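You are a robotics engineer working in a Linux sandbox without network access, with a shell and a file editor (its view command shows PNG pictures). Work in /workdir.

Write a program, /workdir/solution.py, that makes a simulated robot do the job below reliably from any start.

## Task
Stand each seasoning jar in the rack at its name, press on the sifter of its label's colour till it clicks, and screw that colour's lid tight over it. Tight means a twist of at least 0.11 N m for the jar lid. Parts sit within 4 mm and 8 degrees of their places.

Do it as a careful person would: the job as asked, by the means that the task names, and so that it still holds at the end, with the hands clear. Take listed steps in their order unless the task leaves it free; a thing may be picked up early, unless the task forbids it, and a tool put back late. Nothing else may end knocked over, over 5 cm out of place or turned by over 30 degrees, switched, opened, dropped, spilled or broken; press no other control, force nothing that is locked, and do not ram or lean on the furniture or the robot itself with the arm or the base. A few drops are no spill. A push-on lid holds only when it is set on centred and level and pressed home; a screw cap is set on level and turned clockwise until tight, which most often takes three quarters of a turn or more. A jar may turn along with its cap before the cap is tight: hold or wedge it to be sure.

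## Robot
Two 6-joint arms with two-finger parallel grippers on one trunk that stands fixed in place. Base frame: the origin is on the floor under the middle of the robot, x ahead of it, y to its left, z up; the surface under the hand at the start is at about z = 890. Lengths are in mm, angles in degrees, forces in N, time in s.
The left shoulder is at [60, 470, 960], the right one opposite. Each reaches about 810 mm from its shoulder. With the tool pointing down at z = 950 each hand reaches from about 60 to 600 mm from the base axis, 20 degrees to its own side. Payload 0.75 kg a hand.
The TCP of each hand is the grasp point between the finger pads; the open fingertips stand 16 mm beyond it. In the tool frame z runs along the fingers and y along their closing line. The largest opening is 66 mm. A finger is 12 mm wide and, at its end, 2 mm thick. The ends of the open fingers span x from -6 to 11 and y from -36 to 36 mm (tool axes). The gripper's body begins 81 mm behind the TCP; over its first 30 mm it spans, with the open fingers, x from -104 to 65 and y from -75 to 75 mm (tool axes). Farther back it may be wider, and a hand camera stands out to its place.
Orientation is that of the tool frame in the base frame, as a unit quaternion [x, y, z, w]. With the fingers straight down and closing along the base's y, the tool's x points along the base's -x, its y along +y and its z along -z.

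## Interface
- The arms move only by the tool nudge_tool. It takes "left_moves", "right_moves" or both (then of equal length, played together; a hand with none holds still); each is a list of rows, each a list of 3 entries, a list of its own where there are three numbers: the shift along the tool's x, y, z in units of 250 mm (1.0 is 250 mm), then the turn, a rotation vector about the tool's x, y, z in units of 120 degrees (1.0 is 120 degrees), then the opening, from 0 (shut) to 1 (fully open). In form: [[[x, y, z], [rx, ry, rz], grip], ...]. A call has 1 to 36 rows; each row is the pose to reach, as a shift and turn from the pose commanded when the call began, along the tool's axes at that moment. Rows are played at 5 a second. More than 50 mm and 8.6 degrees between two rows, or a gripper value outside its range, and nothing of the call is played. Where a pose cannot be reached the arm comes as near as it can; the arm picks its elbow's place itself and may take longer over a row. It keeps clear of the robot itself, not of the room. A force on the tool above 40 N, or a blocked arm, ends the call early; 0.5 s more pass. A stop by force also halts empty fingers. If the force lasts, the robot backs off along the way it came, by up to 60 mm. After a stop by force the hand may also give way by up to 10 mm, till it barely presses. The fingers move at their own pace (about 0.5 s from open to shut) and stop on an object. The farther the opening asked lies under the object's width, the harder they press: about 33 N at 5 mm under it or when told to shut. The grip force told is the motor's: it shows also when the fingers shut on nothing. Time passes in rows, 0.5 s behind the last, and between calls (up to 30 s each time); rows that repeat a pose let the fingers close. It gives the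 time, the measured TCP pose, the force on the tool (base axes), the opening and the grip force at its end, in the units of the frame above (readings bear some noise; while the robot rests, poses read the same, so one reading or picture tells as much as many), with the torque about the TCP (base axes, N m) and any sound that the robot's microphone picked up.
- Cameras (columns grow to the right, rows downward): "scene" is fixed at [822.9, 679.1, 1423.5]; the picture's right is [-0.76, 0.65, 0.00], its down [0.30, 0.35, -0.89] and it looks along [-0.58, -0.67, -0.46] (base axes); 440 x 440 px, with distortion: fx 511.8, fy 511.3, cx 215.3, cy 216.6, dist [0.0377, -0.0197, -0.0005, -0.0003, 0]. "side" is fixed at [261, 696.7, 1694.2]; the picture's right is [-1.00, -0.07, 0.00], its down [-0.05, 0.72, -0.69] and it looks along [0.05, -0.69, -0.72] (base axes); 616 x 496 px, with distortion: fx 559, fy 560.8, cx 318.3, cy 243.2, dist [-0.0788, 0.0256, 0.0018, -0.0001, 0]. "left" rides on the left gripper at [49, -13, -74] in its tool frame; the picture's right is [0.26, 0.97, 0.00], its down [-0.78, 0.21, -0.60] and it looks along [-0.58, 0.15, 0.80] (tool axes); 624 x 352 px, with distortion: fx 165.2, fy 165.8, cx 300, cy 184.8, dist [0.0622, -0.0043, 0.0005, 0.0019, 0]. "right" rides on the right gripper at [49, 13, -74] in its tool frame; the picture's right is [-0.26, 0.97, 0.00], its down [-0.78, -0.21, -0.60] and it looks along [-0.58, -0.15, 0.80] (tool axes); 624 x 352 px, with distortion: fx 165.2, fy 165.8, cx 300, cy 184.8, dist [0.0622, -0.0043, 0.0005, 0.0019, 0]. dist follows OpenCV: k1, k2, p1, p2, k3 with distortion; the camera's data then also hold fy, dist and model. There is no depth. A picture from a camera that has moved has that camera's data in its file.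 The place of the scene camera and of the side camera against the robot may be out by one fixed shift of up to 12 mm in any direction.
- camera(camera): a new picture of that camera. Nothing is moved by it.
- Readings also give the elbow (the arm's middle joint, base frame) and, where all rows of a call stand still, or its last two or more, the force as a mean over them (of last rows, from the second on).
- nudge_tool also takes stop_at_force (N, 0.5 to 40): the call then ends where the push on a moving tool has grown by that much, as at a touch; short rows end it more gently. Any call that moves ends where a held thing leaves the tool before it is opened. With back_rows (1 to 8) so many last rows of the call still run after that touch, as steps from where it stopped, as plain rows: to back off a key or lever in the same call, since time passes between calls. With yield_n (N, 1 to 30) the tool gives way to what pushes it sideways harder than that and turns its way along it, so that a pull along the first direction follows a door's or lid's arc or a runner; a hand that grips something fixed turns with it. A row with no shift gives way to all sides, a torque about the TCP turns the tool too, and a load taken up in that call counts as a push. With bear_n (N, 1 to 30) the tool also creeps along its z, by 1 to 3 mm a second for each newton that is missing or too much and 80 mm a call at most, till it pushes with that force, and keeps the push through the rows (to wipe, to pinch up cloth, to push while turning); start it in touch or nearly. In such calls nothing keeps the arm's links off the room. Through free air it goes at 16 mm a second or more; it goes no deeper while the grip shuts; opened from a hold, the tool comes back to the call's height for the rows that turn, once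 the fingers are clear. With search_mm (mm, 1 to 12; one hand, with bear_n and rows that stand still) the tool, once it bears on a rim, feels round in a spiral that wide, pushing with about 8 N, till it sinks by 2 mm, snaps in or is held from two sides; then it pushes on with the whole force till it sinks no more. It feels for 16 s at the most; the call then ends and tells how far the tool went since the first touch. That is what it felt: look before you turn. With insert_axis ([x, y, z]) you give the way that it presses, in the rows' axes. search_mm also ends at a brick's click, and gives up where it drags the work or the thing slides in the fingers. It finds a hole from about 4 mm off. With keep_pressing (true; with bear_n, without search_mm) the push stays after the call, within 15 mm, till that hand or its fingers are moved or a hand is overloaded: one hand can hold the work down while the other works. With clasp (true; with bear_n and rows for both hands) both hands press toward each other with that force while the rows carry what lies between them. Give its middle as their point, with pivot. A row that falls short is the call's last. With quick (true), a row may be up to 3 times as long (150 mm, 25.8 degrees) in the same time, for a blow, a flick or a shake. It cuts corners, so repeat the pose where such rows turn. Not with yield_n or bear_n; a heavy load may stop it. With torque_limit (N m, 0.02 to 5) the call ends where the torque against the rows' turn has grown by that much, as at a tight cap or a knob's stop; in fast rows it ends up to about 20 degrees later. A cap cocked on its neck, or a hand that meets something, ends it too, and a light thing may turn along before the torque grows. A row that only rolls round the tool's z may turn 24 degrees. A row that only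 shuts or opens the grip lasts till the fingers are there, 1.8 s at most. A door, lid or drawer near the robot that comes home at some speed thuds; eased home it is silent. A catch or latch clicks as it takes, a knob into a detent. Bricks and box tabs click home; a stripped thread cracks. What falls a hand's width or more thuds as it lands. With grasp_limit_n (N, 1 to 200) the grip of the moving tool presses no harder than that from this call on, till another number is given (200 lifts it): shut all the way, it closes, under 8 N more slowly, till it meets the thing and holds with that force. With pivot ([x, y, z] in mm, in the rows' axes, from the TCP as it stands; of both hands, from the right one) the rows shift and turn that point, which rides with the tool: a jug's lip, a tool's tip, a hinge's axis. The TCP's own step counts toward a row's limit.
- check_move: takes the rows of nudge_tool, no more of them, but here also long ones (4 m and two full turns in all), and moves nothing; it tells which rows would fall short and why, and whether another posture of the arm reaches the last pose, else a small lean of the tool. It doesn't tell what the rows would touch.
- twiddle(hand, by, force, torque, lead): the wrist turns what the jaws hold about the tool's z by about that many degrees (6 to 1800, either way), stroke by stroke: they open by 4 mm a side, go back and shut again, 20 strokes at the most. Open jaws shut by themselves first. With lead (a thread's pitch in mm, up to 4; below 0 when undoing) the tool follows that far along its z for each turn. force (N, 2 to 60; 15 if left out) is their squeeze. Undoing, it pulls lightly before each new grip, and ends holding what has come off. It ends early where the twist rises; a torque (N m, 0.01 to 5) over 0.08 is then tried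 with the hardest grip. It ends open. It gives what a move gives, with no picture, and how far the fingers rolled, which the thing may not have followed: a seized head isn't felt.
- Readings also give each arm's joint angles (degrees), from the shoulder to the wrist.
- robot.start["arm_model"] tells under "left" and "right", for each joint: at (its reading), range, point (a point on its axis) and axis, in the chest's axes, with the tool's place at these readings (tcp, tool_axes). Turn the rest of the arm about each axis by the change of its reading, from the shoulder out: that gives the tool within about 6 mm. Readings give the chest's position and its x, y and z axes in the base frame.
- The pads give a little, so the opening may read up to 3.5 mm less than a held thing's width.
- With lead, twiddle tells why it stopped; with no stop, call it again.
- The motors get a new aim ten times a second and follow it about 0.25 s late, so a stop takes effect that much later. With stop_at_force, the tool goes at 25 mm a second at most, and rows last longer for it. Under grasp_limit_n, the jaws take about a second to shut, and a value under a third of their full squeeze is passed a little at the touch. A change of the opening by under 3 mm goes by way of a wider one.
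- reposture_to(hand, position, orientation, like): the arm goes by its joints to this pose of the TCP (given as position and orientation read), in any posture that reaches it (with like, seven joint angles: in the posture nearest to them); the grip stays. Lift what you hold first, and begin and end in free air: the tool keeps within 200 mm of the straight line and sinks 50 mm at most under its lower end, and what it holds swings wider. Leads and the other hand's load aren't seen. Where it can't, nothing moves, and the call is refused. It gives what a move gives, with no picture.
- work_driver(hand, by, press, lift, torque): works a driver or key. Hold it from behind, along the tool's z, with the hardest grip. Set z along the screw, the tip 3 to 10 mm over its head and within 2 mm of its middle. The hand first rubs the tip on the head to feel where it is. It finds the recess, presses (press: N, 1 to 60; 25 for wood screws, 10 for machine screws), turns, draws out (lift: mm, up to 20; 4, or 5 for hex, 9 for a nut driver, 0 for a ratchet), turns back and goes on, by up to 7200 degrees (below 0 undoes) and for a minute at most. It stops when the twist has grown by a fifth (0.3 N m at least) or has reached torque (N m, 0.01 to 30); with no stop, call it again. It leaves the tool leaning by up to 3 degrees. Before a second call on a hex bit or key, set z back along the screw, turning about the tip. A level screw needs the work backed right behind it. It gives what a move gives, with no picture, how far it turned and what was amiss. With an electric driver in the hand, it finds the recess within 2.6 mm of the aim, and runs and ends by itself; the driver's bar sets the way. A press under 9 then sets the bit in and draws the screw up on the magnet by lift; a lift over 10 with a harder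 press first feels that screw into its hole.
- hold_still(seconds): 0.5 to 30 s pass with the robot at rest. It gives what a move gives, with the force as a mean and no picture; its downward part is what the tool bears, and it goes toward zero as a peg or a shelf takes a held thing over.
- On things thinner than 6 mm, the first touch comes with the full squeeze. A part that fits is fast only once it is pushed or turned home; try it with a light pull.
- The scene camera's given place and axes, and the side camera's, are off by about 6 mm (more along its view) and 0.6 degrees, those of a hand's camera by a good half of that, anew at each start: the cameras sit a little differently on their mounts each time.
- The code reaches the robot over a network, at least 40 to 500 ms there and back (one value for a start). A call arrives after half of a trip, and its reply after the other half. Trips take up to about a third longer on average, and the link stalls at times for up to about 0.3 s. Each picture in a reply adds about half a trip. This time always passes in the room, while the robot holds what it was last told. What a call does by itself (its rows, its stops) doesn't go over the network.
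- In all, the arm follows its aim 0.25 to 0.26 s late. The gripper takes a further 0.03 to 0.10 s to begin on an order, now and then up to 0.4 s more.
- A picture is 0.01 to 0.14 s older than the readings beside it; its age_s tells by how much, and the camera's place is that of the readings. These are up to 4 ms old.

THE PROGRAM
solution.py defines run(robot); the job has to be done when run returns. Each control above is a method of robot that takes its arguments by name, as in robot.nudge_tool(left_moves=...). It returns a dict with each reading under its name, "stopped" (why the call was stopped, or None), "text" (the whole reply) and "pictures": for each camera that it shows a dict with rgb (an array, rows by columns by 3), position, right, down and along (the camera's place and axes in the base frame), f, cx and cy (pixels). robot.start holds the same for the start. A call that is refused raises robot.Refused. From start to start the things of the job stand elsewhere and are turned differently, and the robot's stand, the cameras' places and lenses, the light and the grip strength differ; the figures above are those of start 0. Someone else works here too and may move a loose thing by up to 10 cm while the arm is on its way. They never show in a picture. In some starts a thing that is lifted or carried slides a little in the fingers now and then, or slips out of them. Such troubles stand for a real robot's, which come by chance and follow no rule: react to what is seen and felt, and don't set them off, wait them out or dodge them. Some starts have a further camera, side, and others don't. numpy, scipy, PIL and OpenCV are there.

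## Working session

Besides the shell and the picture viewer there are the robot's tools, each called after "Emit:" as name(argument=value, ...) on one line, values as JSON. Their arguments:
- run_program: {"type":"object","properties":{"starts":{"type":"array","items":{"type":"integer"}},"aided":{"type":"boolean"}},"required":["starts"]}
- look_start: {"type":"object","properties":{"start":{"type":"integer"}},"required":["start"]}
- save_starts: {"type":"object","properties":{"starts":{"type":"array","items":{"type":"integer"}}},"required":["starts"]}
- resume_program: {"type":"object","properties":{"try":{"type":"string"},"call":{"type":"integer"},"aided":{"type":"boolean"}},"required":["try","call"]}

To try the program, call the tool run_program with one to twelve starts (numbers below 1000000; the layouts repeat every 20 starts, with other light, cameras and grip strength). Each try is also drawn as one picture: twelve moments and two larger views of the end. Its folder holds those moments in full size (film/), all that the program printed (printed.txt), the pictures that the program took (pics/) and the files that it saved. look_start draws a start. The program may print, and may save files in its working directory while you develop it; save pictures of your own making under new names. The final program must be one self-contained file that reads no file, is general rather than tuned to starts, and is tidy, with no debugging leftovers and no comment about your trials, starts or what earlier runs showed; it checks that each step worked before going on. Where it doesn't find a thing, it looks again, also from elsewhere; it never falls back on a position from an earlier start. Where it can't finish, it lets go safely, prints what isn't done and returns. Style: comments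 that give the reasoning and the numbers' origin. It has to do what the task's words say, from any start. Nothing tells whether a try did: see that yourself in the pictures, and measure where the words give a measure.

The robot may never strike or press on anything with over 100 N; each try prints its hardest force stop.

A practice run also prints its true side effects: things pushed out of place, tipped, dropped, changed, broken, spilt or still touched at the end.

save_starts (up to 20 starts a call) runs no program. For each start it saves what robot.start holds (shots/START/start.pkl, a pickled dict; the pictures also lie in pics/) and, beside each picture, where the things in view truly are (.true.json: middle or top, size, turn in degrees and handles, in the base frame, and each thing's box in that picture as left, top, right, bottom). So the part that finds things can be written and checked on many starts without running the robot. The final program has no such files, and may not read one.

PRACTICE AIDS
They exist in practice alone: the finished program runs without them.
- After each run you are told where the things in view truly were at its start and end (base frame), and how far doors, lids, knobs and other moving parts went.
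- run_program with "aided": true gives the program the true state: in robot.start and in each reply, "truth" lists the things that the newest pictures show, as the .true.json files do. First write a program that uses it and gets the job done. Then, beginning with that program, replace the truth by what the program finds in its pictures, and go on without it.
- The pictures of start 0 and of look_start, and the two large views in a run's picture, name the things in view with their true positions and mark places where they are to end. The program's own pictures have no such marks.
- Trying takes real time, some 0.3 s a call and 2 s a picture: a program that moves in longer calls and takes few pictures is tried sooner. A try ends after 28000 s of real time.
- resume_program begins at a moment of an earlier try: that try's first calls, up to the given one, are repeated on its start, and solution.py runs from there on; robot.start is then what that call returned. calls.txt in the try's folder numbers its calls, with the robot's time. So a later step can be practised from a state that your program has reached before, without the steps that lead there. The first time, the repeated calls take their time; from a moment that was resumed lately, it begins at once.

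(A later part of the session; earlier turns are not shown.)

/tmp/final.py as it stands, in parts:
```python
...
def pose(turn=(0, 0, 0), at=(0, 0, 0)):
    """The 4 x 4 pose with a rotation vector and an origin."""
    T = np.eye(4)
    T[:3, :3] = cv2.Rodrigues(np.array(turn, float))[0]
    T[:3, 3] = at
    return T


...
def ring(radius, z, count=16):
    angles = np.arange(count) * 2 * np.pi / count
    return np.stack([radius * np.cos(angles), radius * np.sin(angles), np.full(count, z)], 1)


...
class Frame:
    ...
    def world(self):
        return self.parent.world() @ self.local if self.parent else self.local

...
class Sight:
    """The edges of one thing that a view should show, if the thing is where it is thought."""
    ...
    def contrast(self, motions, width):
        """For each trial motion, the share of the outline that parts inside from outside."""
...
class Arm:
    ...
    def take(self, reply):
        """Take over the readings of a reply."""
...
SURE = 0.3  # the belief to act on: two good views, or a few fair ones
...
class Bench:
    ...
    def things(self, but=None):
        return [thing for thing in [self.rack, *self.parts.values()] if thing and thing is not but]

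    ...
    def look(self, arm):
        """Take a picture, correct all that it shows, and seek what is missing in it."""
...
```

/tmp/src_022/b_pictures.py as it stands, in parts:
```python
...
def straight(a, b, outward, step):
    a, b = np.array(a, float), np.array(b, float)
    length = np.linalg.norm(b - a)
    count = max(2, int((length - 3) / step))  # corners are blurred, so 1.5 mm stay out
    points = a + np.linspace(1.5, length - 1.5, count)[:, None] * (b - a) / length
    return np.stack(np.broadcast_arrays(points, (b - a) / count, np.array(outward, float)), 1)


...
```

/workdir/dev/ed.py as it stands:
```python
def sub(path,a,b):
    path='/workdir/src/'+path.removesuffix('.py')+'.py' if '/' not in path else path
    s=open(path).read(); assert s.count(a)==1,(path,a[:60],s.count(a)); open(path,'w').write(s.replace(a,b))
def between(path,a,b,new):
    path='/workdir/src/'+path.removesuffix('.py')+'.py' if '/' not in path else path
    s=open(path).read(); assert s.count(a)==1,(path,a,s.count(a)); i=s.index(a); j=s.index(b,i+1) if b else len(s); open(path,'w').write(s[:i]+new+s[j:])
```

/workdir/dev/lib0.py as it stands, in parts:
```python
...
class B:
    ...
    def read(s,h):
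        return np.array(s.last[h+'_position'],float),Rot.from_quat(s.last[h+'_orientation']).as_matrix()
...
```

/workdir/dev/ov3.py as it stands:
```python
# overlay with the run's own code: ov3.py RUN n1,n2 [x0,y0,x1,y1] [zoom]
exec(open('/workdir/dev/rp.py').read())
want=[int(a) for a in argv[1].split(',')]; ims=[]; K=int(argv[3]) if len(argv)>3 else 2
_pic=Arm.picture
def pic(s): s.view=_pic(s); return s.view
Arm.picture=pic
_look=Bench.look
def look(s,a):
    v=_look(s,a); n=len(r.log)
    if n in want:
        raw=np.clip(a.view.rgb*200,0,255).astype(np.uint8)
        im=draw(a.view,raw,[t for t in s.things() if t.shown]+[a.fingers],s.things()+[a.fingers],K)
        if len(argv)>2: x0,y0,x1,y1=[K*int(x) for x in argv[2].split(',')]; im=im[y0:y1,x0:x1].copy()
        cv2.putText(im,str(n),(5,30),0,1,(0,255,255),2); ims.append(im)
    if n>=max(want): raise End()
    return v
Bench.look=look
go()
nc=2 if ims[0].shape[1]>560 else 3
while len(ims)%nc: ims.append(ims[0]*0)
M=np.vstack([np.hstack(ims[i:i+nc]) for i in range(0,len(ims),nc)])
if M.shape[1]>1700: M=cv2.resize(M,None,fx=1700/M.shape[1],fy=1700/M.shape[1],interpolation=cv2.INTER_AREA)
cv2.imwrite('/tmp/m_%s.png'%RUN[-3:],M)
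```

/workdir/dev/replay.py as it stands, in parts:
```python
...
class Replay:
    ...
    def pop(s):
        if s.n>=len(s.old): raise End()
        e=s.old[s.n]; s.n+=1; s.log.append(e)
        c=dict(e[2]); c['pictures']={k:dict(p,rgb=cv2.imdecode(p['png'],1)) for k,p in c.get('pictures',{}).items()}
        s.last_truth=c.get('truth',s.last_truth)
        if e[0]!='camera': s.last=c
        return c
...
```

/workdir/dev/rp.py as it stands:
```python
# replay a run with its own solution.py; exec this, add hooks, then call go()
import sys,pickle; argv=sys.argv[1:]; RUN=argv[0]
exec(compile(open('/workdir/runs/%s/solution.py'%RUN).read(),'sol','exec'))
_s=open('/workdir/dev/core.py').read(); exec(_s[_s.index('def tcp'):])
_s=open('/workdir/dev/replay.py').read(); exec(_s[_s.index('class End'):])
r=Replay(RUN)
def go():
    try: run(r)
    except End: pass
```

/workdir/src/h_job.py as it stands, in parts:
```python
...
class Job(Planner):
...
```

Emit:
run_program(starts=[152,153,157,158], aided=true)

```text
start 152: the program ran to its end; ended at 514 s after 237 calls; force stops 0; side effects: none; picture: runs/022_start152/film.png
truly, at the start (base frame, mm): seasoning rack middle [530.0, 63.0, 904.0], turned -90.0 degrees; chilli jar middle [558.0, 287.0, 929.0], turned -146.0 degrees; sesame jar middle [463.0, 321.0, 929.0], turned 126.0 degrees; seaweed jar middle [551.0, 409.0, 929.0], turned 32.0 degrees; sea salt jar middle [440.0, 241.0, 929.0], turned 127.0 degrees; jar sifter middle [406.0, 36.0, 896.0], turned -82.0 degrees; jar lid middle [444.0, -341.0, 904.0], turned -64.0 degrees; jar sifter middle [435.0, 149.0, 896.0], turned -96.0 degrees; jar lid middle [505.0, -149.0, 904.0], turned 123.0 degrees; jar sifter middle [441.0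, -38.0, 896.0], turned -72.0 degrees; jar lid middle [403.0, -108.0, 904.0], turned -172.0 degrees; jar sifter middle [420.0, 90.0, 896.0], turned -91.0 degrees; jar lid middle [447.0, -233.0, 904.0], turned -18.0 degrees; teaspoon middle [620.0, 300.0, 897.0], turned -90.0 degrees; kitchen scale tare button middle [654.0, 5.0, 909.0], slid to -0.0 (shut 0.0, open 2.0)
truly, at the end (base frame, mm): seasoning rack middle [530.0, 63.0, 904.0], turned -90.0 degrees; chilli jar middle [558.0, 287.0, 929.0], turned -146.0 degrees; sesame jar middle [538.0, 98.0, 939.0], turned 90.0 degrees; seaweed jar middle [504.0, 228.0, 931.0], turned 35.0 degrees; sea salt jar middle [540.0, -46.0, 939.0], turned -179.0 degrees; jar sifter middle [410.0, 25.0, 896.0], turned -72.0 degrees; jar lid middle [444.0, -341.0, 904.0], turned -64.0 degrees; jar sifter middle [435.0, 149.0, 896.0], turned -96.0 degrees; jar lid middle [505.0, -149.0, 904.0], turned 123.0 degrees; jar sifter middle [441.0, -38.0, 896.0], turned -72.0 degrees; jar lid middle [403.0, -108.0, 904.0], turned -172.0 degrees; jar sifter middle [467.0, 111.0, 896.0], turned 176.0 degrees; jar lid middle [447.0, -233.0, 904.0], turned -18.0 degrees; teaspoon middle [620.0, 300.0, 897.0], turned -90.0 degrees; mug middle [680.0, -330.0, 937.0], turned 110.0 degrees
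truly, parts that move: kitchen scale tare button slides from 0 (shut) to 2 (open) mm: -0 at the start, -0 to -0 on the way, -0 at the end; kettle switch turns from 0 (shut) to 14 (open) degrees: 0 at the start, 0 to 0 on the way, 0 at the end; kettle lid turns from 0 (shut) to 82 (open) degrees: -0 at the start, -0 to -0 on the way, -0 at the end; cutlery drawer slides from 0 (shut) to 420 (open) mm: 0 at the start, 0 to 0 on the way, 0 at the end
51 rack jar blue - the blue jar left the fingers
140 rack jar green - the green jar left the fingers
153 rack jar green - no hand can take the fallen green jar
157 rack jar green - no hand can take the fallen green jar
161 rack jar green - no hand can take the fallen green jar
175 rack jar yellow - the yellow jar left the fingers
skip red
224 rack jar green - no hand can take the fallen green jar
228 rack jar green - no hand can take the fallen green jar
232 rack jar green - no hand can take the fallen green jar
236 rack jar green - no hand can take the fallen green jar
Not done: the green jar is not in the rack; any later step on it is left out.
cpu 50
wall {'nudge_tool': array([ 155.  ,  339.04, 1480.  ]), 'camera': array([ 82.  , 105.18,   0.  ])}

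start 153: the program ran to its end; ended at 635 s after 363 calls; force stops 0; side effects: none; picture: runs/022_start153/film.png
truly, at the start (base frame, mm): seasoning rack middle [414.0, 49.0, 904.0], turned -95.0 degrees; chilli jar middle [419.0, 281.0, 929.0], turned 52.0 degrees; sesame jar middle [314.0, 400.0, 929.0], turned 109.0 degrees; seaweed jar middle [404.0, 402.0, 929.0], turned -39.0 degrees; sea salt jar middle [310.0, 284.0, 929.0], turned 113.0 degrees; jar sifter middle [315.0, 16.0, 896.0], turned -92.0 degrees; jar lid middle [310.0, -274.0, 904.0], turned -30.0 degrees; jar sifter middle [314.0, 206.0, 896.0], turned 58.0 degrees; jar lid middle [468.0, -185.0, 904.0], turned -140.0 degrees; jar sifter middle [302.0, -64.0, 896.0], turned -66.0 degrees; jar lid middle [319.0, -151.0, 904.0], turned -101.0 degrees; jar sifter middle [306.0, 115.0, 896.0], turned -79.0 degrees; jar lid middle [459.0, -269.0, 904.0], turned -133.0 degrees; kitchen scale tare button middle [554.0, 5.0, 909.0], slid to -0.0 (shut 0.0, open 2.0); teaspoon middle [520.0, 300.0, 897.0], turned -90.0 degrees; cereal bowl middle [590.0, -130.0, 921.0], turned -90.0 degrees
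truly, at the end (base frame, mm): seasoning rack middle [414.0, 49.0, 904.0], turned -95.0 degrees; chilli jar middle [419.0, 281.0, 929.0], turned 52.0 degrees; sesame jar middle [426.0, 84.0, 939.0], turned 85.0 degrees; seaweed jar middle [419.0, 12.0, 939.0], turned 85.0 degrees; sea salt jar middle [412.0, -59.0, 939.0], turned -94.0 degrees; jar sifter middle [315.0, 16.0, 896.0], turned -92.0 degrees; jar lid middle [310.0, -274.0, 904.0], turned -30.0 degrees; jar sifter middle [314.0, 206.0, 896.0], turned 58.0 degrees; jar lid middle [468.0, -185.0, 904.0], turned -140.0 degrees; jar sifter middle [302.0, -64.0, 896.0], turned -66.0 degrees; jar lid middle [319.0, -151.0, 904.0], turned -101.0 degrees; jar sifter middle [360.0, 140.0, 896.0], turned -76.0 degrees; jar lid middle [459.0, -269.0, 904.0], turned -133.0 degrees; teaspoon middle [520.0, 300.0, 897.0], turned -90.0 degrees; mug middle [580.0, -330.0, 937.0], turned 110.0 degrees; kettle switch middle [614.0, 262.0, 928.0], turned to 0.0 degrees (shut 0.0, open 14.0)
truly, parts that move: kitchen scale tare button slides from 0 (shut) to 2 (open) mm: -0 at the start, -0 to -0 on the way, -0 at the end; kettle switch turns from 0 (shut) to 14 (open) degrees: 0 at the start, 0 to 0 on the way, 0 at the end; kettle lid turns from 0 (shut) to 82 (open) degrees: -0 at the start, -0 to -0 on the way, -0 at the end
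50 rack jar blue - the blue jar left the fingers
71 rack jar blue - the fingers missed the fallen blue jar
85 rack jar blue - the fallen blue jar has been moved
205 rack jar green - the green jar left the fingers
305 rack jar yellow - the yellow jar left the fingers
skip red
cpu 53
wall {'nudge_tool': array([ 247.  ,  474.81, 1953.  ]), 'camera': array([116.  , 137.46,   0.  ])}

start 157: the program ran to its end; ended at 1240 s after 585 calls; force stops 1, the hardest at 49 N; side effects: none; picture: runs/022_start157/film.png
truly, at the start (base frame, mm): seasoning rack middle [446.0, -22.0, 904.0], turned 90.0 degrees; chilli jar middle [435.0, 193.0, 929.0], turned 142.0 degrees; sesame jar middle [300.0, 257.0, 929.0], turned 48.0 degrees; seaweed jar middle [424.0, 312.0, 929.0], turned -84.0 degrees; sea salt jar middle [274.0, 184.0, 929.0], turned -84.0 degrees; jar sifter middle [358.0, 53.0, 896.0], turned -171.0 degrees; jar lid middle [373.0, -376.0, 904.0], turned -40.0 degrees; jar sifter middle [335.0, 137.0, 896.0], turned 105.0 degrees; jar lid middle [415.0, -230.0, 904.0], turned 89.0 degrees; jar sifter middle [306.0, -15.0, 896.0], turned 50.0 degrees; jar lid middle [318.0, -242.0, 904.0], turned -98.0 degrees; jar sifter middle [303.0, 58.0, 896.0], turned -176.0 degrees; jar lid middle [469.0, -367.0, 904.0], turned -66.0 degrees; mug middle [580.0, -380.0, 937.0], turned 110.0 degrees; cereal bowl middle [590.0, -180.0, 921.0], turned -90.0 degrees; kitchen scale tare button middle [554.0, -45.0, 909.0], slid to -0.0 (shut 0.0, open 2.0)
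truly, at the end (base frame, mm): seasoning rack middle [446.0, -22.0, 904.0], turned 90.0 degrees; chilli jar middle [324.0, -150.0, 912.0], turned -179.0 degrees; sesame jar middle [438.0, -57.0, 939.0], turned 0.0 degrees; seaweed jar middle [438.0, 14.0, 939.0], turned -1.0 degrees; sea salt jar middle [274.0, 184.0, 929.0], turned -84.0 degrees; jar sifter middle [361.0, 50.0, 896.0], turned -172.0 degrees; jar lid middle [373.0, -376.0, 904.0], turned -40.0 degrees; jar sifter middle [335.0, 137.0, 896.0], turned 105.0 degrees; jar lid middle [415.0, -230.0, 904.0], turned 89.0 degrees; jar sifter middle [306.0, -15.0, 896.0], turned 50.0 degrees; jar lid middle [318.0, -242.0, 904.0], turned -98.0 degrees; jar sifter middle [304.0, 58.0, 896.0], turned -178.0 degrees; jar lid middle [469.0, -367.0, 904.0], turned -66.0 degrees; teaspoon middle [520.0, 250.0, 897.0], turned -90.0 degrees; mug middle [580.0, -380.0, 937.0], turned 110.0 degrees; kettle switch middle [613.0, 213.0, 928.0], turned to 0.0 degrees (shut 0.0, open 14.0)
truly, parts that move: kitchen scale tare button slides from 0 (shut) to 2 (open) mm: -0 at the start, -0 to -0 on the way, -0 at the end; kettle switch turns from 0 (shut) to 14 (open) degrees: 0 at the start, 0 to 0 on the way, 0 at the end; kettle lid turns from 0 (shut) to 82 (open) degrees: -0 at the start, -0 to -0 on the way, -0 at the end
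67 rack jar red - the red jar left the fingers
90 rack jar red - the fingers missed the fallen red jar
125 rack jar red - the fallen red jar has been moved
190 rack jar red - the left arm was stopped: stopped in row 3 (left hand): the force on the tool passed its limit at 49 N (the readings are from after the stop); the commanded pose is now the measured one
206 rack jar yellow - the yellow jar left the fingers
244 rack jar yellow - the fingers missed the fallen yellow jar
319 rack jar yellow - the fingers missed the fallen yellow jar
362 rack jar yellow - the fingers missed the fallen yellow jar
379 rack jar green - the green jar left the fingers
skip blue
448 rack jar red - the fallen red jar has been moved
474 rack jar red - the fallen red jar has been moved
482 rack jar red - the fallen red jar has been moved
493 rack jar red - the fallen red jar has been moved
Not done: the red jar is not in the rack; any later step on it is left out.
cpu 167
wall {'nudge_tool': array([ 411. ,  877.4, 3865. ]), 'camera': array([174.  , 191.22,   0.  ])}

start 158: the program ran to its end; ended at 561 s after 337 calls; force stops 0; side effects: none; picture: runs/022_start158/film.png
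truly, at the start (base frame, mm): seasoning rack middle [484.0, -49.0, 904.0], turned -85.0 degrees; chilli jar middle [451.0, 155.0, 929.0], turned -82.0 degrees; sesame jar middle [487.0, 240.0, 929.0], turned -76.0 degrees; seaweed jar middle [573.0, 264.0, 929.0], turned 83.0 degrees; sea salt jar middle [380.0, 106.0, 929.0], turned -76.0 degrees; jar sifter middle [365.0, -117.0, 896.0], turned 46.0 degrees; jar lid middle [354.0, -382.0, 904.0], turned -132.0 degrees; jar sifter middle [379.0, 20.0, 896.0], turned -23.0 degrees; jar lid middle [453.0, -306.0, 904.0], turned -135.0 degrees; jar sifter middle [386.0, -192.0, 896.0], turned -58.0 degrees; jar lid middle [322.0, -291.0, 904.0], turned -138.0 degrees; jar sifter middle [365.0, -51.0, 896.0], turned 17.0 degrees; jar lid middle [445.0, -402.0, 904.0], turned 53.0 degrees; cereal bowl middle [640.0, -280.0, 921.0], turned -90.0 degrees; kitchen scale tare button middle [604.0, -145.0, 909.0], slid to -0.0 (shut 0.0, open 2.0); teaspoon middle [570.0, 150.0, 897.0], turned -90.0 degrees
truly, at the end (base frame, mm): seasoning rack middle [484.0, -49.0, 904.0], turned -85.0 degrees; chilli jar middle [451.0, 155.0, 929.0], turned -82.0 degrees; sesame jar middle [489.0, -12.0, 939.0], turned -84.0 degrees; seaweed jar middle [495.0, -84.0, 939.0], turned 95.0 degrees; sea salt jar middle [502.0, -155.0, 939.0], turned 5.0 degrees; jar sifter middle [365.0, -117.0, 896.0], turned 46.0 degrees; jar lid middle [354.0, -382.0, 904.0], turned -132.0 degrees; jar sifter middle [379.0, 21.0, 896.0], turned -22.0 degrees; jar lid middle [452.0, -313.0, 904.0], turned -134.0 degrees; jar sifter middle [386.0, -192.0, 896.0], turned -58.0 degrees; jar lid middle [322.0, -291.0, 904.0], turned -138.0 degrees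; jar sifter middle [398.0, -10.0, 896.0], turned 33.0 degrees; jar lid middle [445.0, -402.0, 904.0], turned 53.0 degrees; mug middle [630.0, -480.0, 937.0], turned 110.0 degrees; cereal bowl middle [640.0, -280.0, 921.0], turned -90.0 degrees; cutlery drawer middle [551.0, -323.0, 750.0], slid to 0.0 (shut 0.0, open 420.0)
truly, parts that move: kitchen scale tare button slides from 0 (shut) to 2 (open) mm: -0 at the start, -0 to -0 on the way, -0 at the end; kettle switch turns from 0 (shut) to 14 (open) degrees: 0 at the start, 0 to 0 on the way, 0 at the end; kettle lid turns from 0 (shut) to 82 (open) degrees: -0 at the start, -0 to -0 on the way, -0 at the end; cutlery drawer slides from 0 (shut) to 420 (open) mm: 0 at the start, 0 to 0 on the way, 0 at the end
49 rack jar blue - the blue jar left the fingers
157 rack jar green - the green jar left the fingers
271 rack jar yellow - the yellow jar left the fingers
skip red
cpu 40
wall {'nudge_tool': array([ 239.  ,  424.77, 1615.  ]), 'camera': array([ 98. , 111.4,   0. ])}
```

```bash
cd /workdir; export OMP_NUM_THREADS=1 OPENBLAS_NUM_THREADS=1; awk '$1>=67 && $1<=192' runs/022_start157/trace.txt | grep -v -e '-- look_at' | cut -c1-170
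```

```text
67 !!TROUBLE rack_jar the red jar left the fingers
67 -- lose red jar
68 ===== rack_jar red time 115.7
70 look r sR9/6 rS8/10 rJ0/10 gS8/10 bS8/10 yL8/10 bL6/3
72 look r sR9/6 rS7/10 rF6/10 gS7/9 yL8/5
74 look r sR9/5 rS8/10 rF6/10 gS8/10 bS8/10 yS8/10 rL8/10 yL8/9 gL7/10
77 look l sR9/7 gJ8/10 rS8/10 rF5/10 gS7/6 bS7/4 yS8/10
80 look r sR9/7 rS8/10 rF5/10 gS8/10 bS6/2 yL8/10 gL7/10
82 look r sR9/7 rS7/10 rF6/10 gS7/10 bS7/10
82 -- stand_up fallen red jar
82 -- grasp right fallen red jar 
84 look r sR9/8 rS8/10 rF6/10 gS7/5 bS8/10 yS8/10 bJ6/3 rL5/2 yL8/6 gL7/7
84    at (323.2 -125.4 893.5 y-175.3 t3.4) e-t [ 0.5 -1.3  3.4] z912.0 y94.0 t90 pinch [32.8 -0.5 62.5]
86 settle 0.4 stretch 376
88 look r sR8/3 rS8/10 rF7/10 gS8/10 bS8/10 yS8/10 yL6/1 gL7/10
88    at (323.1 -125.7 893.0 y-175.3 t3.1) e-t [ 0.3 -1.6  2.9] z912.0 y94.0 t90 pinch [30.8 -2.7 27.4]
89 settle 0.5 stretch 362
90 shut 0.0 25.5
90 !!TROUBLE rack_jar the fingers missed the fallen red jar
92 ===== rack_jar red time 177.4
95 look r sR9/10 rS6/6 rF0/10 gS7/10 bS7/10 yL8/10 bL7/5 gL7/5
97 look r sR9/8 rS7/10 rF6/10 gS7/10 bS7/10 yL6/2
99 look r sR9/9 rS7/5 rF5/10 gS6/3 yL8/10 gL7/10
101 look r sR9/7 rS7/10 rF6/10 gS7/10 bS7/10
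101 -- stand_up fallen red jar
101 -- grasp right fallen red jar 
103 look r sR9/4 rS8/10 rF7/10 gS7/6 bS7/6 yS7/6 yL9/10 bL8/10 gL6/4
103    at (352.7 -118.0 893.5 y19.3 t3.3) e-t [0.8 0.6 3.4] z912.0 y108.0 t90 pinch [11.5 -1.4 69.7]
104 settle 0.5 stretch 496
106 look r sR9/4 rS6/2 rF7/10 gS8/7 bS5/2 yL8/5 bL6/2 gL5/4
106    at (353.4 -118.6 892.3 y19.1 t2.5) e-t [ 1.3 -0.2  2.2] z912.0 y108.0 t90 pinch [10.9  2.3 22.8]
107 settle 0.7 stretch 480
108 shut 43.3 33.6
110 look r sR9/2 rS6/2 rF8/10 gS8/8 bS6/3 yL8/6 bL8/6 gL6/5 | (352.4 -120.7 906.2 y19.0 t3.2) e-t [ 1.5 -0.2  2.1] z926.0 y108.0 t89
110 -- set_down right 
112 look r sR9/5 rS5/3 rF7/10 yL6/2 | (315.1 -85.0 908.5 y61.2 t1.3) e-t [ 0.8 -0.5  0.5] z930.0 y150.0 t93
113 settle 0.1 stretch 471
114 dip 9.3 (316.2 -87.7 894.2 y60.9 t0.6) e-t [1.1 0.1 1.2] z915.0 y150.0 t92 F [0.4, 1.2, 2.2]
115 dip 5.7 (316.3 -88.2 891.6 y60.8 t0.4) e-t [ 1.2 -0.3  0.6] z913.0 y150.0 t92 F [-2.3, -3.4, 5.3]
116 dip 3.1 (316.4 -88.3 891.5 y60.8 t0.4) e-t [ 1.3 -0.4  1.5] z912.0 y150.0 t92 F [-3.5, -4.2, 7.1]
117 dip 3.0 (316.7 -87.8 890.6 y60.8 t0.4) e-t [1.7 0.  0.6] z912.0 y150.0 t90 F [-3.6, -5.2, 9.8]
118 look r sR8/5 rS7/5 rF7/10 yL5/1 | (315.7 -88.2 891.4 y60.6 t1.0) e-t [0.8 0.1 1.4] z912.0 y150.0 t90
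118 -- release right   
122 look r sR9/7 rS8/10 rF6/10 gS6/3 yL8/5
122 -- stand_up fallen red jar
122 -- grasp left fallen red jar 
125 look l sR9/1 rS8/10 rF6/10 gS8/8 bS8/5 yL7/2
125    at (321.1 -79.4 899.2 y60.3 t8.3) e-t [4.5 5.8 9. ] z912.0 y149.0 t90 pinch [30.5  2.1 48.8]
125 !!TROUBLE rack_jar the fallen red jar has been moved
126 ===== rack_jar red time 259.5
129 look r sR9/7 rS8/10 rF6/10 gS8/10 bS8/8 yS8/8 yL7/7 gL7/10
131 look r sR9/8 rS7/10 rF3/10 gS6/5 bS7/10
131 -- stand_up fallen red jar
131 -- grasp left fallen red jar 
134 look l sR9/2 rS8/10 rF7/10 gS8/8 bS8/5 yS6/2 yL7/2
134    at (319.3 -84.3 892.5 y60.2 t3.0) e-t [3.7 2.7 2.5] z912.0 y149.0 t90 pinch [37.8  3.  64.9]
136 settle 0.3 stretch 560
138 look l rS8/6 rF7/10 gS5/4 bS5/1
138    at (319.7 -84.8 892.2 y60.2 t2.4) e-t [4.2 2.5 2.2] z912.0 y149.0 t90 pinch [31.  -3.4 25.7]
139 settle 0.7 stretch 548
140 shut 43.2 32.8
142 -- stand_up fallen red jar
142 -- grasp right fallen red jar 
145 look r sR9/7 rS7/7 rF6/10 gS7/5 yL7/3
145    at (314.7 -90.2 894.0 y-120.2 t4.4) e-t [ 0.5 -0.7  3.9] z912.0 y149.0 t90 pinch [-16.4   6.2  67.7]
146 settle 0.1 stretch 502
148 look r sR9/6 rS8/10 rF7/10 gS5/2
148    at (315.2 -88.5 892.0 y-120.4 t2.7) e-t [0.7 0.4 2. ] z912.0 y149.0 t90 pinch [-13.5  -0.3  23.2]
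152 settle 1.0 stretch 484
153 shut 43.0 33.2
155 look r sR8/5 rS7/5 rF7/10 yL6/2 | (314.2 -89.3 906.6 y-120.4 t3.1) e-t [0.6 0.8 1.6] z927.0 y149.0 t89
155 -- set_down right 
157 look r sR8/2 rS7/10 rF6/10 gS7/6 bS7/10 yS7/10 yL7/3 | (322.9 -151.6 906.4 y-89.2 t0.4) e-t [1.9 0.3 1.4] z927.0 y-180.0 t93
158 settle 0.5 stretch 439
159 dip 11.2 (325.3 -152.1 892.3 y-89.0 t0.5) e-t [3.3 0.  1.3] z913.0 y-180.0 t92 F [-0.6, 0.5, 2.3]
160 dip 3.8 (325.5 -152.1 892.2 y-89.0 t0.4) e-t [2.5 0.  1.2] z913.0 y-180.0 t92 F [1.0, 1.7, 8.7]
161 dip 3.7 (325.6 -151.8 891.6 y-89.0 t0.4) e-t [2.5 0.4 1.6] z912.0 y-180.0 t91 F [-2.4, -2.5, 9.1]
162 dip 3.1 (325.6 -151.2 891.2 y-88.9 t0.4) e-t [ 2.5 -0.   1.2] z912.0 y-180.0 t90 F [-2.9, -2.6, 13.2]
163 look r sR8/2 rS7/10 rF6/10 gS8/10 bS7/10 yS7/10 yL6/3 | (325.1 -151.1 891.5 y-89.2 t1.3) e-t [2.  0.4 1.5] z912.0 y-180.0 t90
163 -- release right   
167 look r sR9/5 rS7/10 rF7/10 gS8/10 bS7/10 yS7/10 yL7/4
167 -- stand_up fallen red jar
167 -- grasp right fallen red jar 
170 look r sR9/3 rF7/10 gS8/10 gL7/10
170    at (328.1 -130.2 894.7 y-90.1 t5.9) e-t [ 4.2 18.8  4.6] z912.0 y-180.0 t90 pinch [33.4  0.2 68.3]
171 settle 0.7 stretch 334
173 look r sR8/1 rF7/10 gS7/6 gL7/8
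173    at (326.2 -134.6 891.8 y-89.1 t0.4) e-t [ 3.2 16.6  1.8] z912.0 y-180.0 t90 pinch [29.7 -0.8 23.7]
175 settle 0.9 stretch 334
176 shut 43.3 32.8
178 -- stand_up fallen red jar
178 -- grasp left fallen red jar 
182 look l sR9/2 rS7/4 rF5/10 gS8/10 bS7/3 yL8/4 gL7/5
182    at (328.4 -136.5 900.8 y90.1 t13.4) e-t [ 3.6 19.6 10.2] z912.0 y-179.0 t90 pinch [22.4 -1.2 64.4]
184 settle 0.3 stretch 489
186 look l sR9/2 rF5/10 gS7/6 yL8/5 gL8/5
186    at (325.1 -134.7 896.3 y89.0 t13.4) e-t [ 2.2 21.2  5.7] z912.0 y-179.0 t90 pinch [27.7 -1.4 36.8]
190 * None stopped in row 3 (left hand): the force on the tool passed its limit at 49 N (the readings are from after the stop); the commanded pose is now the measured one
190 !!TROUBLE rack_jar the left arm was stopped: stopped in row 3 (left hand): the force on the tool passed its limit at 49 N (the readings are from after the stop); the 
191 ===== rack_jar yellow time 404.1
191 plan left lean 35 turn -90 spot None
191 -- grasp left yellow jar 
```

```bash
cd /workdir; export OMP_NUM_THREADS=1 OPENBLAS_NUM_THREADS=1; timeout 500 python3 dev/ov3.py 022_start152 143,145,147,153
```

```text
51 rack jar blue - the blue jar left the fingers
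140 rack jar green - the green jar left the fingers
cpu 27
```

View /tmp/m_152.png

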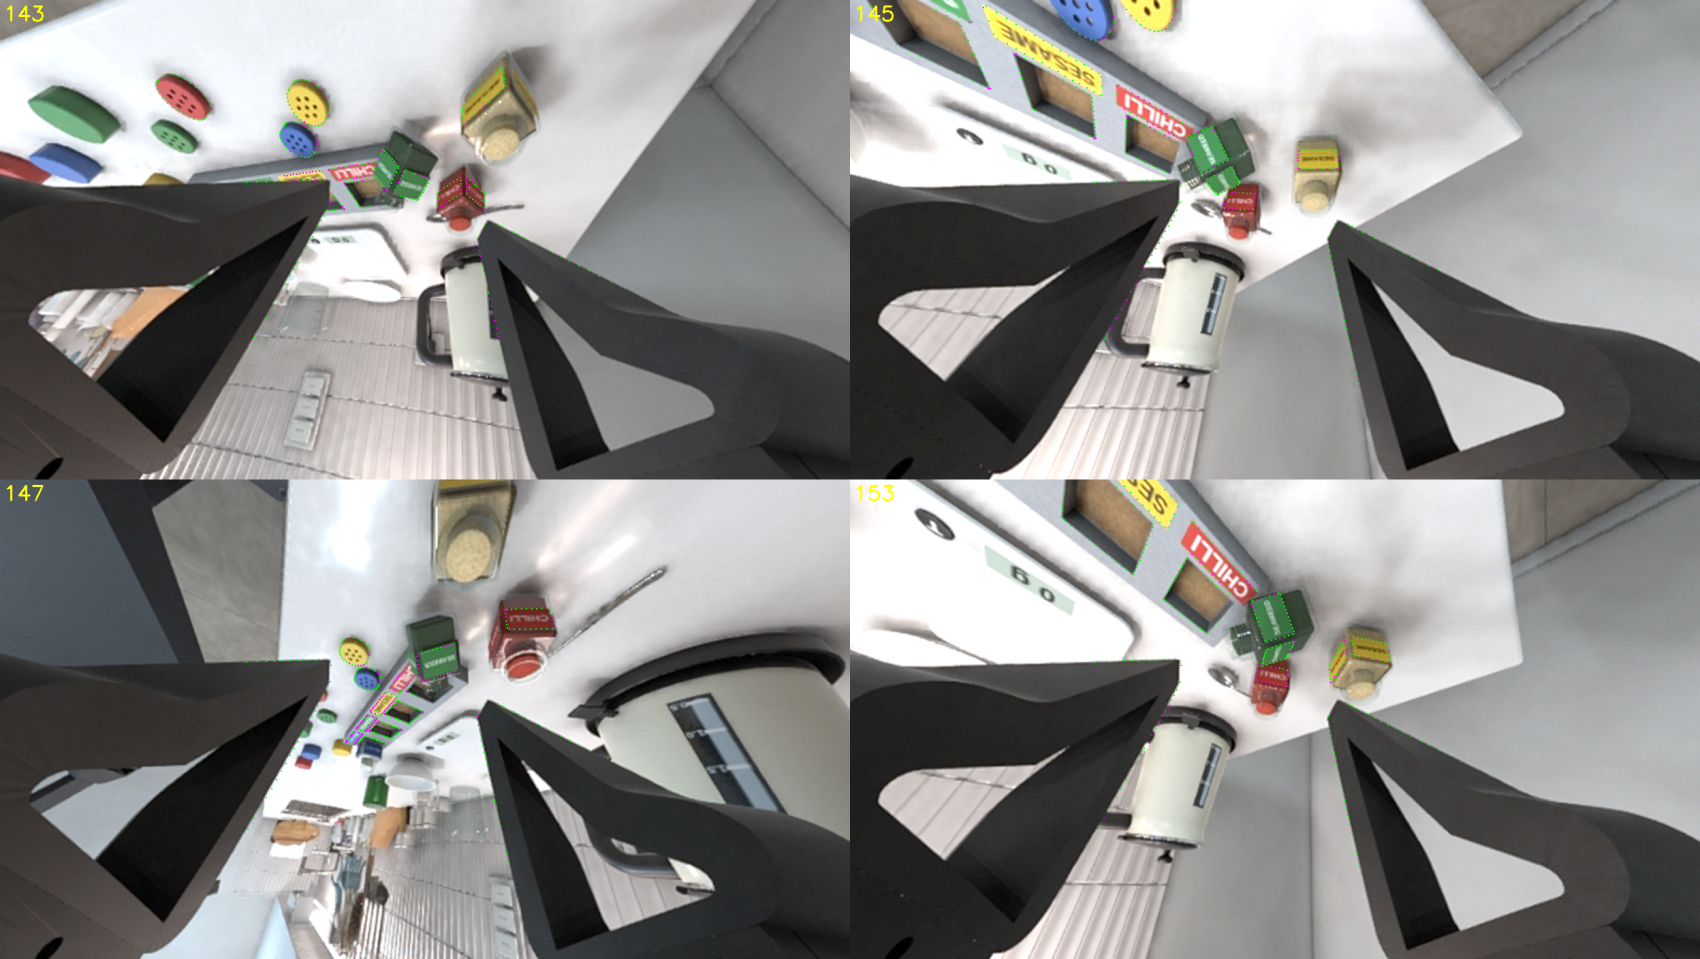

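```bash
cd /workdir; export OMP_NUM_THREADS=1 OPENBLAS_NUM_THREADS=1; timeout 500 python3 dev/ov3.py 022_start157 84,88,167,170,173,186 170,20,430,230 3
```

```text
67 rack jar red - the red jar left the fingers
90 rack jar red - the fingers missed the fallen red jar
125 rack jar red - the fallen red jar has been moved
cpu 56
```

View /tmp/m_157.png

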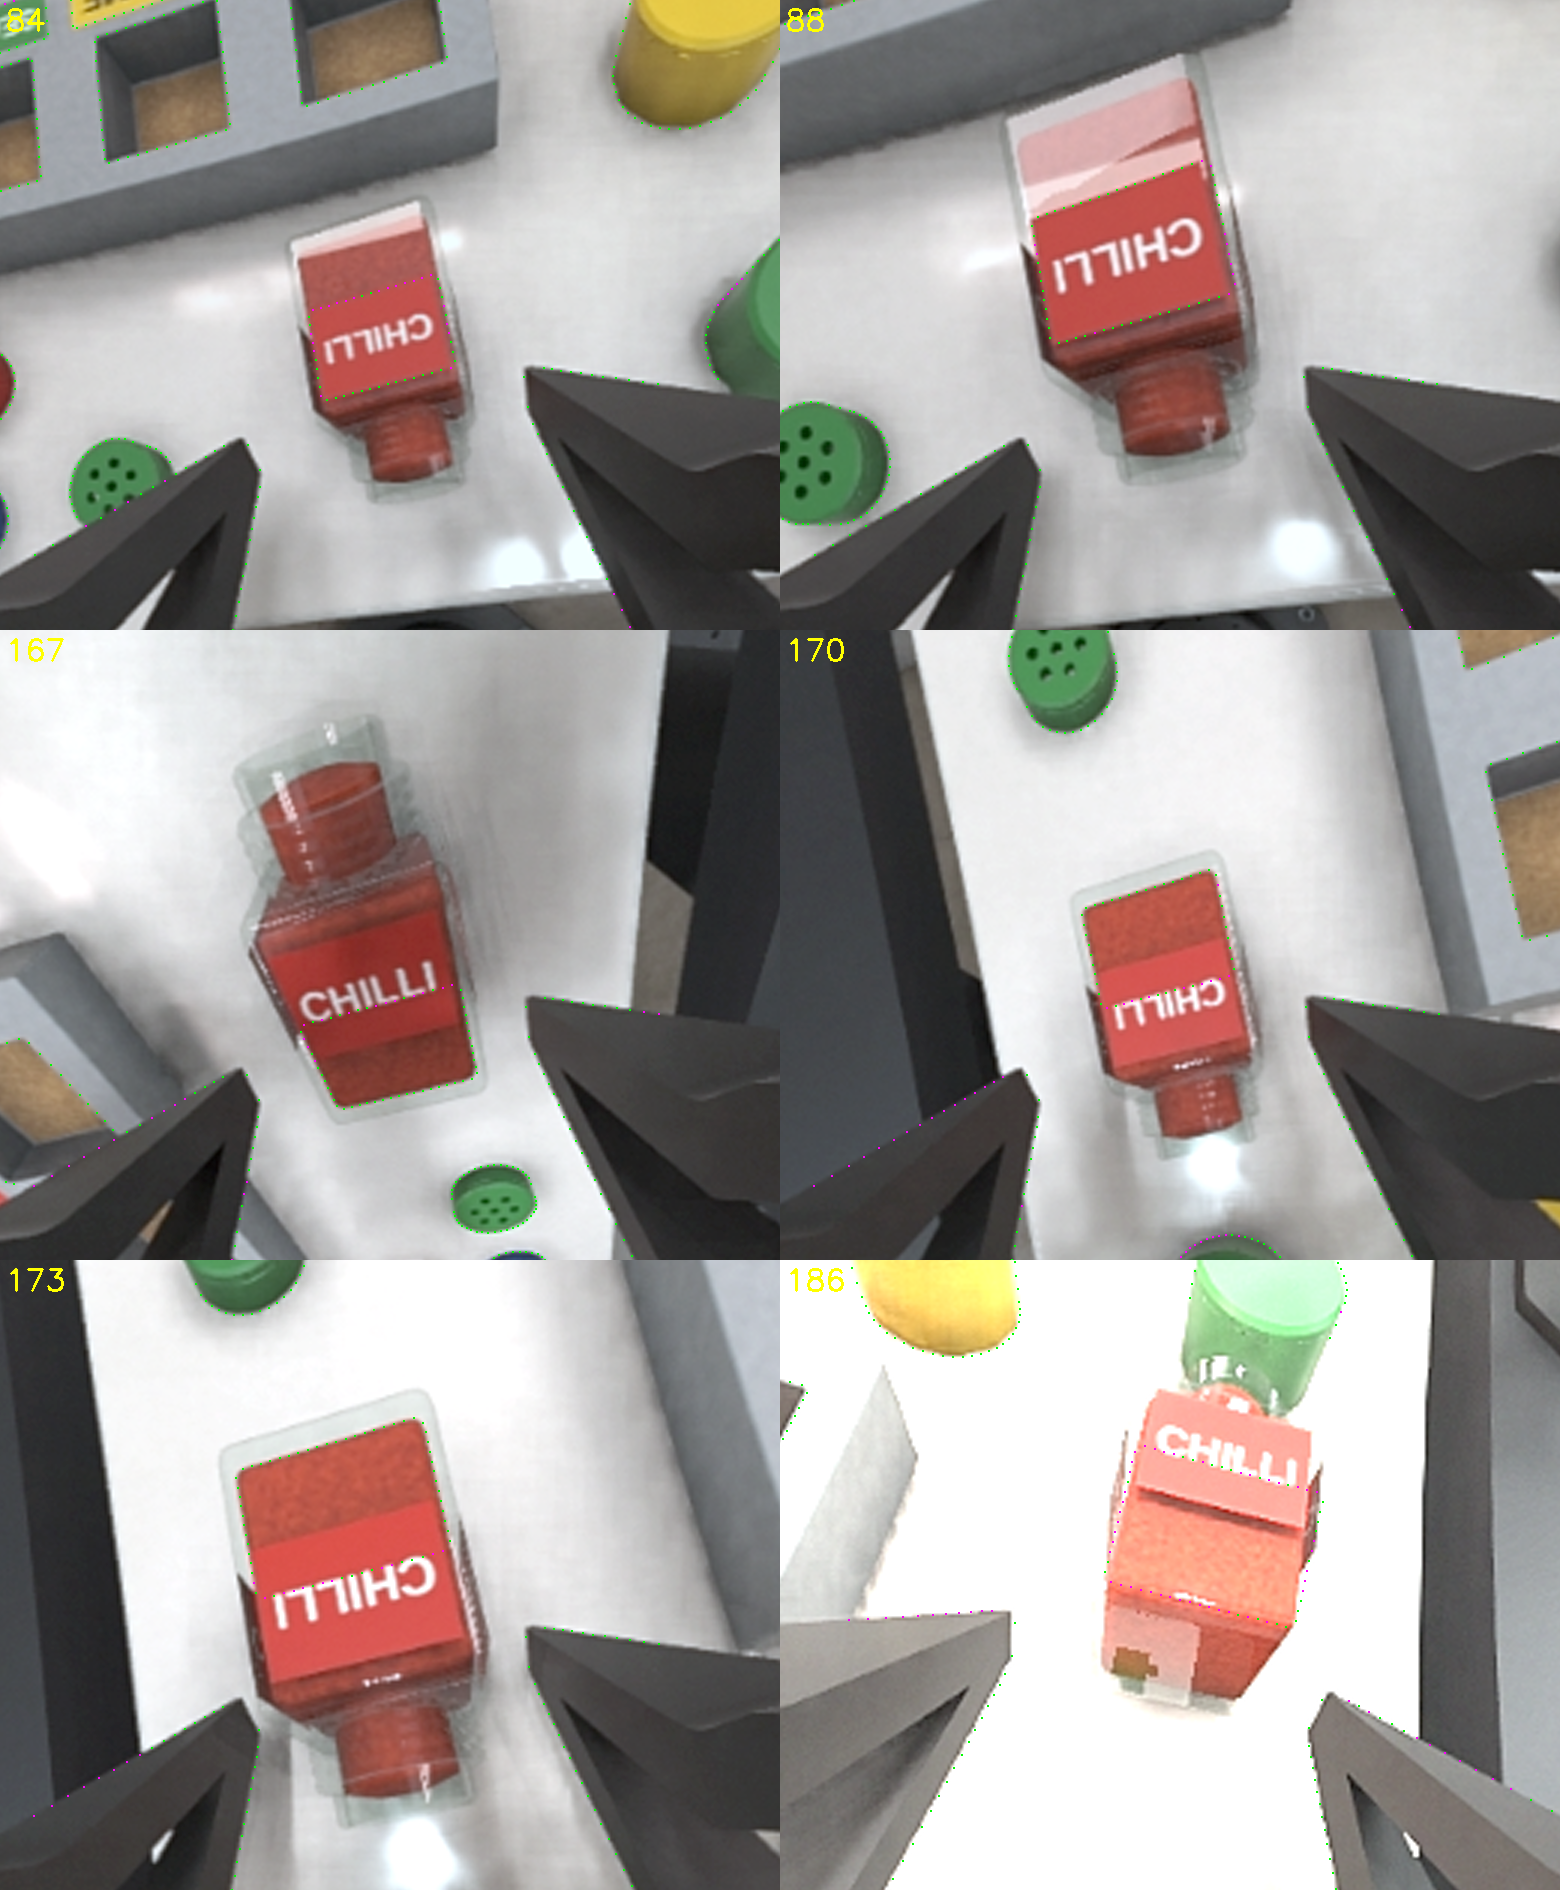

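```bash
cd /workdir; export OMP_NUM_THREADS=1 OPENBLAS_NUM_THREADS=1; ls /tmp/fv_* 2>/dev/null; python3 - <<'E'
exec(open('dev/ed.py').read())
s=open('src/b_pictures.py').read().rstrip('\n')+'''


def tub(half, low, high, eye, step):
    """The silhouette of a square body's lower end: each edge where only one face is seen."""
    parts = [np.zeros((0, 3, 3))]
    for out in ring(1, 0, 4):
        side, seen = np.cross((0, 0, 1), out), eye @ out > half
        corner = (out + side) * half + (0, 0, low)
        if seen != (eye @ side > half):
            parts.append(straight(corner, (*corner[:2], high), side if seen else out, step))
        if seen != (eye[2] < low):
            parts.append(straight(corner, corner - 2 * half * side, (0, 0, -1) if seen else out, step))
    return np.vstack(parts)


'''
open('src/b_pictures.py','w').write(s)
E
cat > dev/sp.py <<'E'
exec(open('/workdir/dev/replay.py').read())
class Sp(Thing):
    solids=[]
    def outlines(s,eye,step): return {s.name: tub(s.h,s.lo,24,eye,step)}
R={}
for run in sys.argv[1:]:
    r=Replay(run); job=Job(r); A={a.side:a for a in job.arms}
    while r.n<22:
        n,kw,_=r.old[r.n]
        if n!='camera':
            a=A['left' if 'left_moves' in kw else 'right']; a.take(r.pop()); a.opening=kw[a.side+'_moves'][-1][2]*66; continue
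        a=A[kw['camera']]; v=job.look(a)
        for t in job.things():
            if type(t) is Jar and t.shown>.9 and t.seen>.6 and t.belief>=SURE and np.linalg.norm(v.pose[:3,3]-t.world()[:3,3])<300:
                for name in (t.colour,t.colour+' label'):
                  for h in (17,18,19,20):
                    for lo in (2,4,6):
                        p=Sp(t.colour,t.world()); p.h,p.lo,p.name=h,lo,name; s=Sight(v,p,job.things(t)+[a.fingers])
                        if s.share>.8: R.setdefault((name,h,lo),[]).append(s.contrast(np.zeros((1,6)),1.0)[0])
for name in sorted({k[0] for k in R}):
    print(name,len(R[name,18,4])); print(np.array([[np.mean(R[name,h,lo]) for lo in (2,4,6)] for h in (17,18,19,20)]).T)
E
timeout 550 python3 dev/sp.py 022_start152 022_start153 022_start157 022_start158 021_start148 021_start151 021_start154 021_start156
```

```text
/tmp/fv_017_start128.pkl
/tmp/fv_019_start145.pkl
/tmp/fv_019_start146.pkl
/tmp/fv_019_start147.pkl
/tmp/fv_019_start148.pkl
/tmp/fv_019_start149.pkl
/tmp/fv_019_start150.pkl
blue 4
[[0.26 0.23 0.19 0.13]
 [0.3  0.27 0.22 0.15]
 [0.34 0.31 0.24 0.17]]
blue label 4
[[0.5  0.48 0.38 0.24]
 [0.56 0.55 0.45 0.3 ]
 [0.61 0.63 0.51 0.37]]
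green 8
[[0.24 0.24 0.18 0.12]
 [0.3  0.28 0.2  0.13]
 [0.33 0.33 0.24 0.16]]
green label 8
[[0.33 0.31 0.33 0.35]
 [0.43 0.33 0.33 0.33]
 [0.5  0.43 0.34 0.35]]
red 1
[[0.76 0.58 0.33 0.11]
 [0.78 0.79 0.52 0.21]
 [0.69 0.83 0.74 0.37]]
red label 1
[[0.88 0.91 0.66 0.16]
 [0.87 0.94 0.92 0.53]
 [0.79 0.93 0.98 0.84]]
yellow 5
[[0.7  0.61 0.43 0.23]
 [0.75 0.72 0.53 0.3 ]
 [0.75 0.81 0.65 0.4 ]]
yellow label 5
[[0.86 0.91 0.73 0.37]
 [0.85 0.94 0.89 0.53]
 [0.83 0.94 0.95 0.76]]
```

```bash
cd /workdir; export OMP_NUM_THREADS=1 OPENBLAS_NUM_THREADS=1; sed -i "s/(t.colour,t.colour+' label')/('dark',t.colour+' label')/; s/R.setdefault((name,h,lo)/R.setdefault((t.colour+':'+name,h,lo)/; s/<300:/<350:/; s/t.belief>=SURE and //; s/t.shown>.9 and t.seen>.6/t.shown>.7 and t.seen>.55/; s/(2,4,6)/(4,6,8)/g; s/R\[name,18,4\]/R[name,18,6]/" dev/sp.py; timeout 550 python3 dev/sp.py 022_start152 022_start153 022_start157 022_start158 021_start148 021_start151 021_start154 021_start156 017_start127 017_start131 017_start136 017_start137 017_start138 017_start139 017_start140 017_start141
```

```text
blue:blue label 33
[[0.53 0.5  0.42 0.29]
 [0.57 0.54 0.49 0.39]
 [0.62 0.6  0.55 0.46]]
blue:dark 33
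[[-0.05 -0.    0.07  0.2 ]
 [-0.04 -0.02  0.03  0.11]
 [-0.01 -0.01  0.01  0.07]]
green:dark 30
[[0.63 0.77 0.71 0.56]
 [0.52 0.74 0.81 0.68]
 [0.36 0.62 0.78 0.76]]
green:green label 30
[[0.41 0.37 0.37 0.36]
 [0.47 0.42 0.37 0.36]
 [0.53 0.49 0.4  0.37]]
red:dark 27
[[0.54 0.67 0.57 0.38]
 [0.44 0.66 0.65 0.47]
 [0.32 0.54 0.68 0.56]]
red:red label 27
[[0.79 0.9  0.89 0.64]
 [0.72 0.89 0.91 0.82]
 [0.6  0.8  0.93 0.87]]
yellow:dark 29
[[0.35 0.39 0.39 0.37]
 [0.35 0.39 0.39 0.36]
 [0.35 0.39 0.4  0.35]]
yellow:yellow label 29
[[0.83 0.9  0.87 0.63]
 [0.79 0.9  0.92 0.79]
 [0.75 0.87 0.93 0.88]]
```

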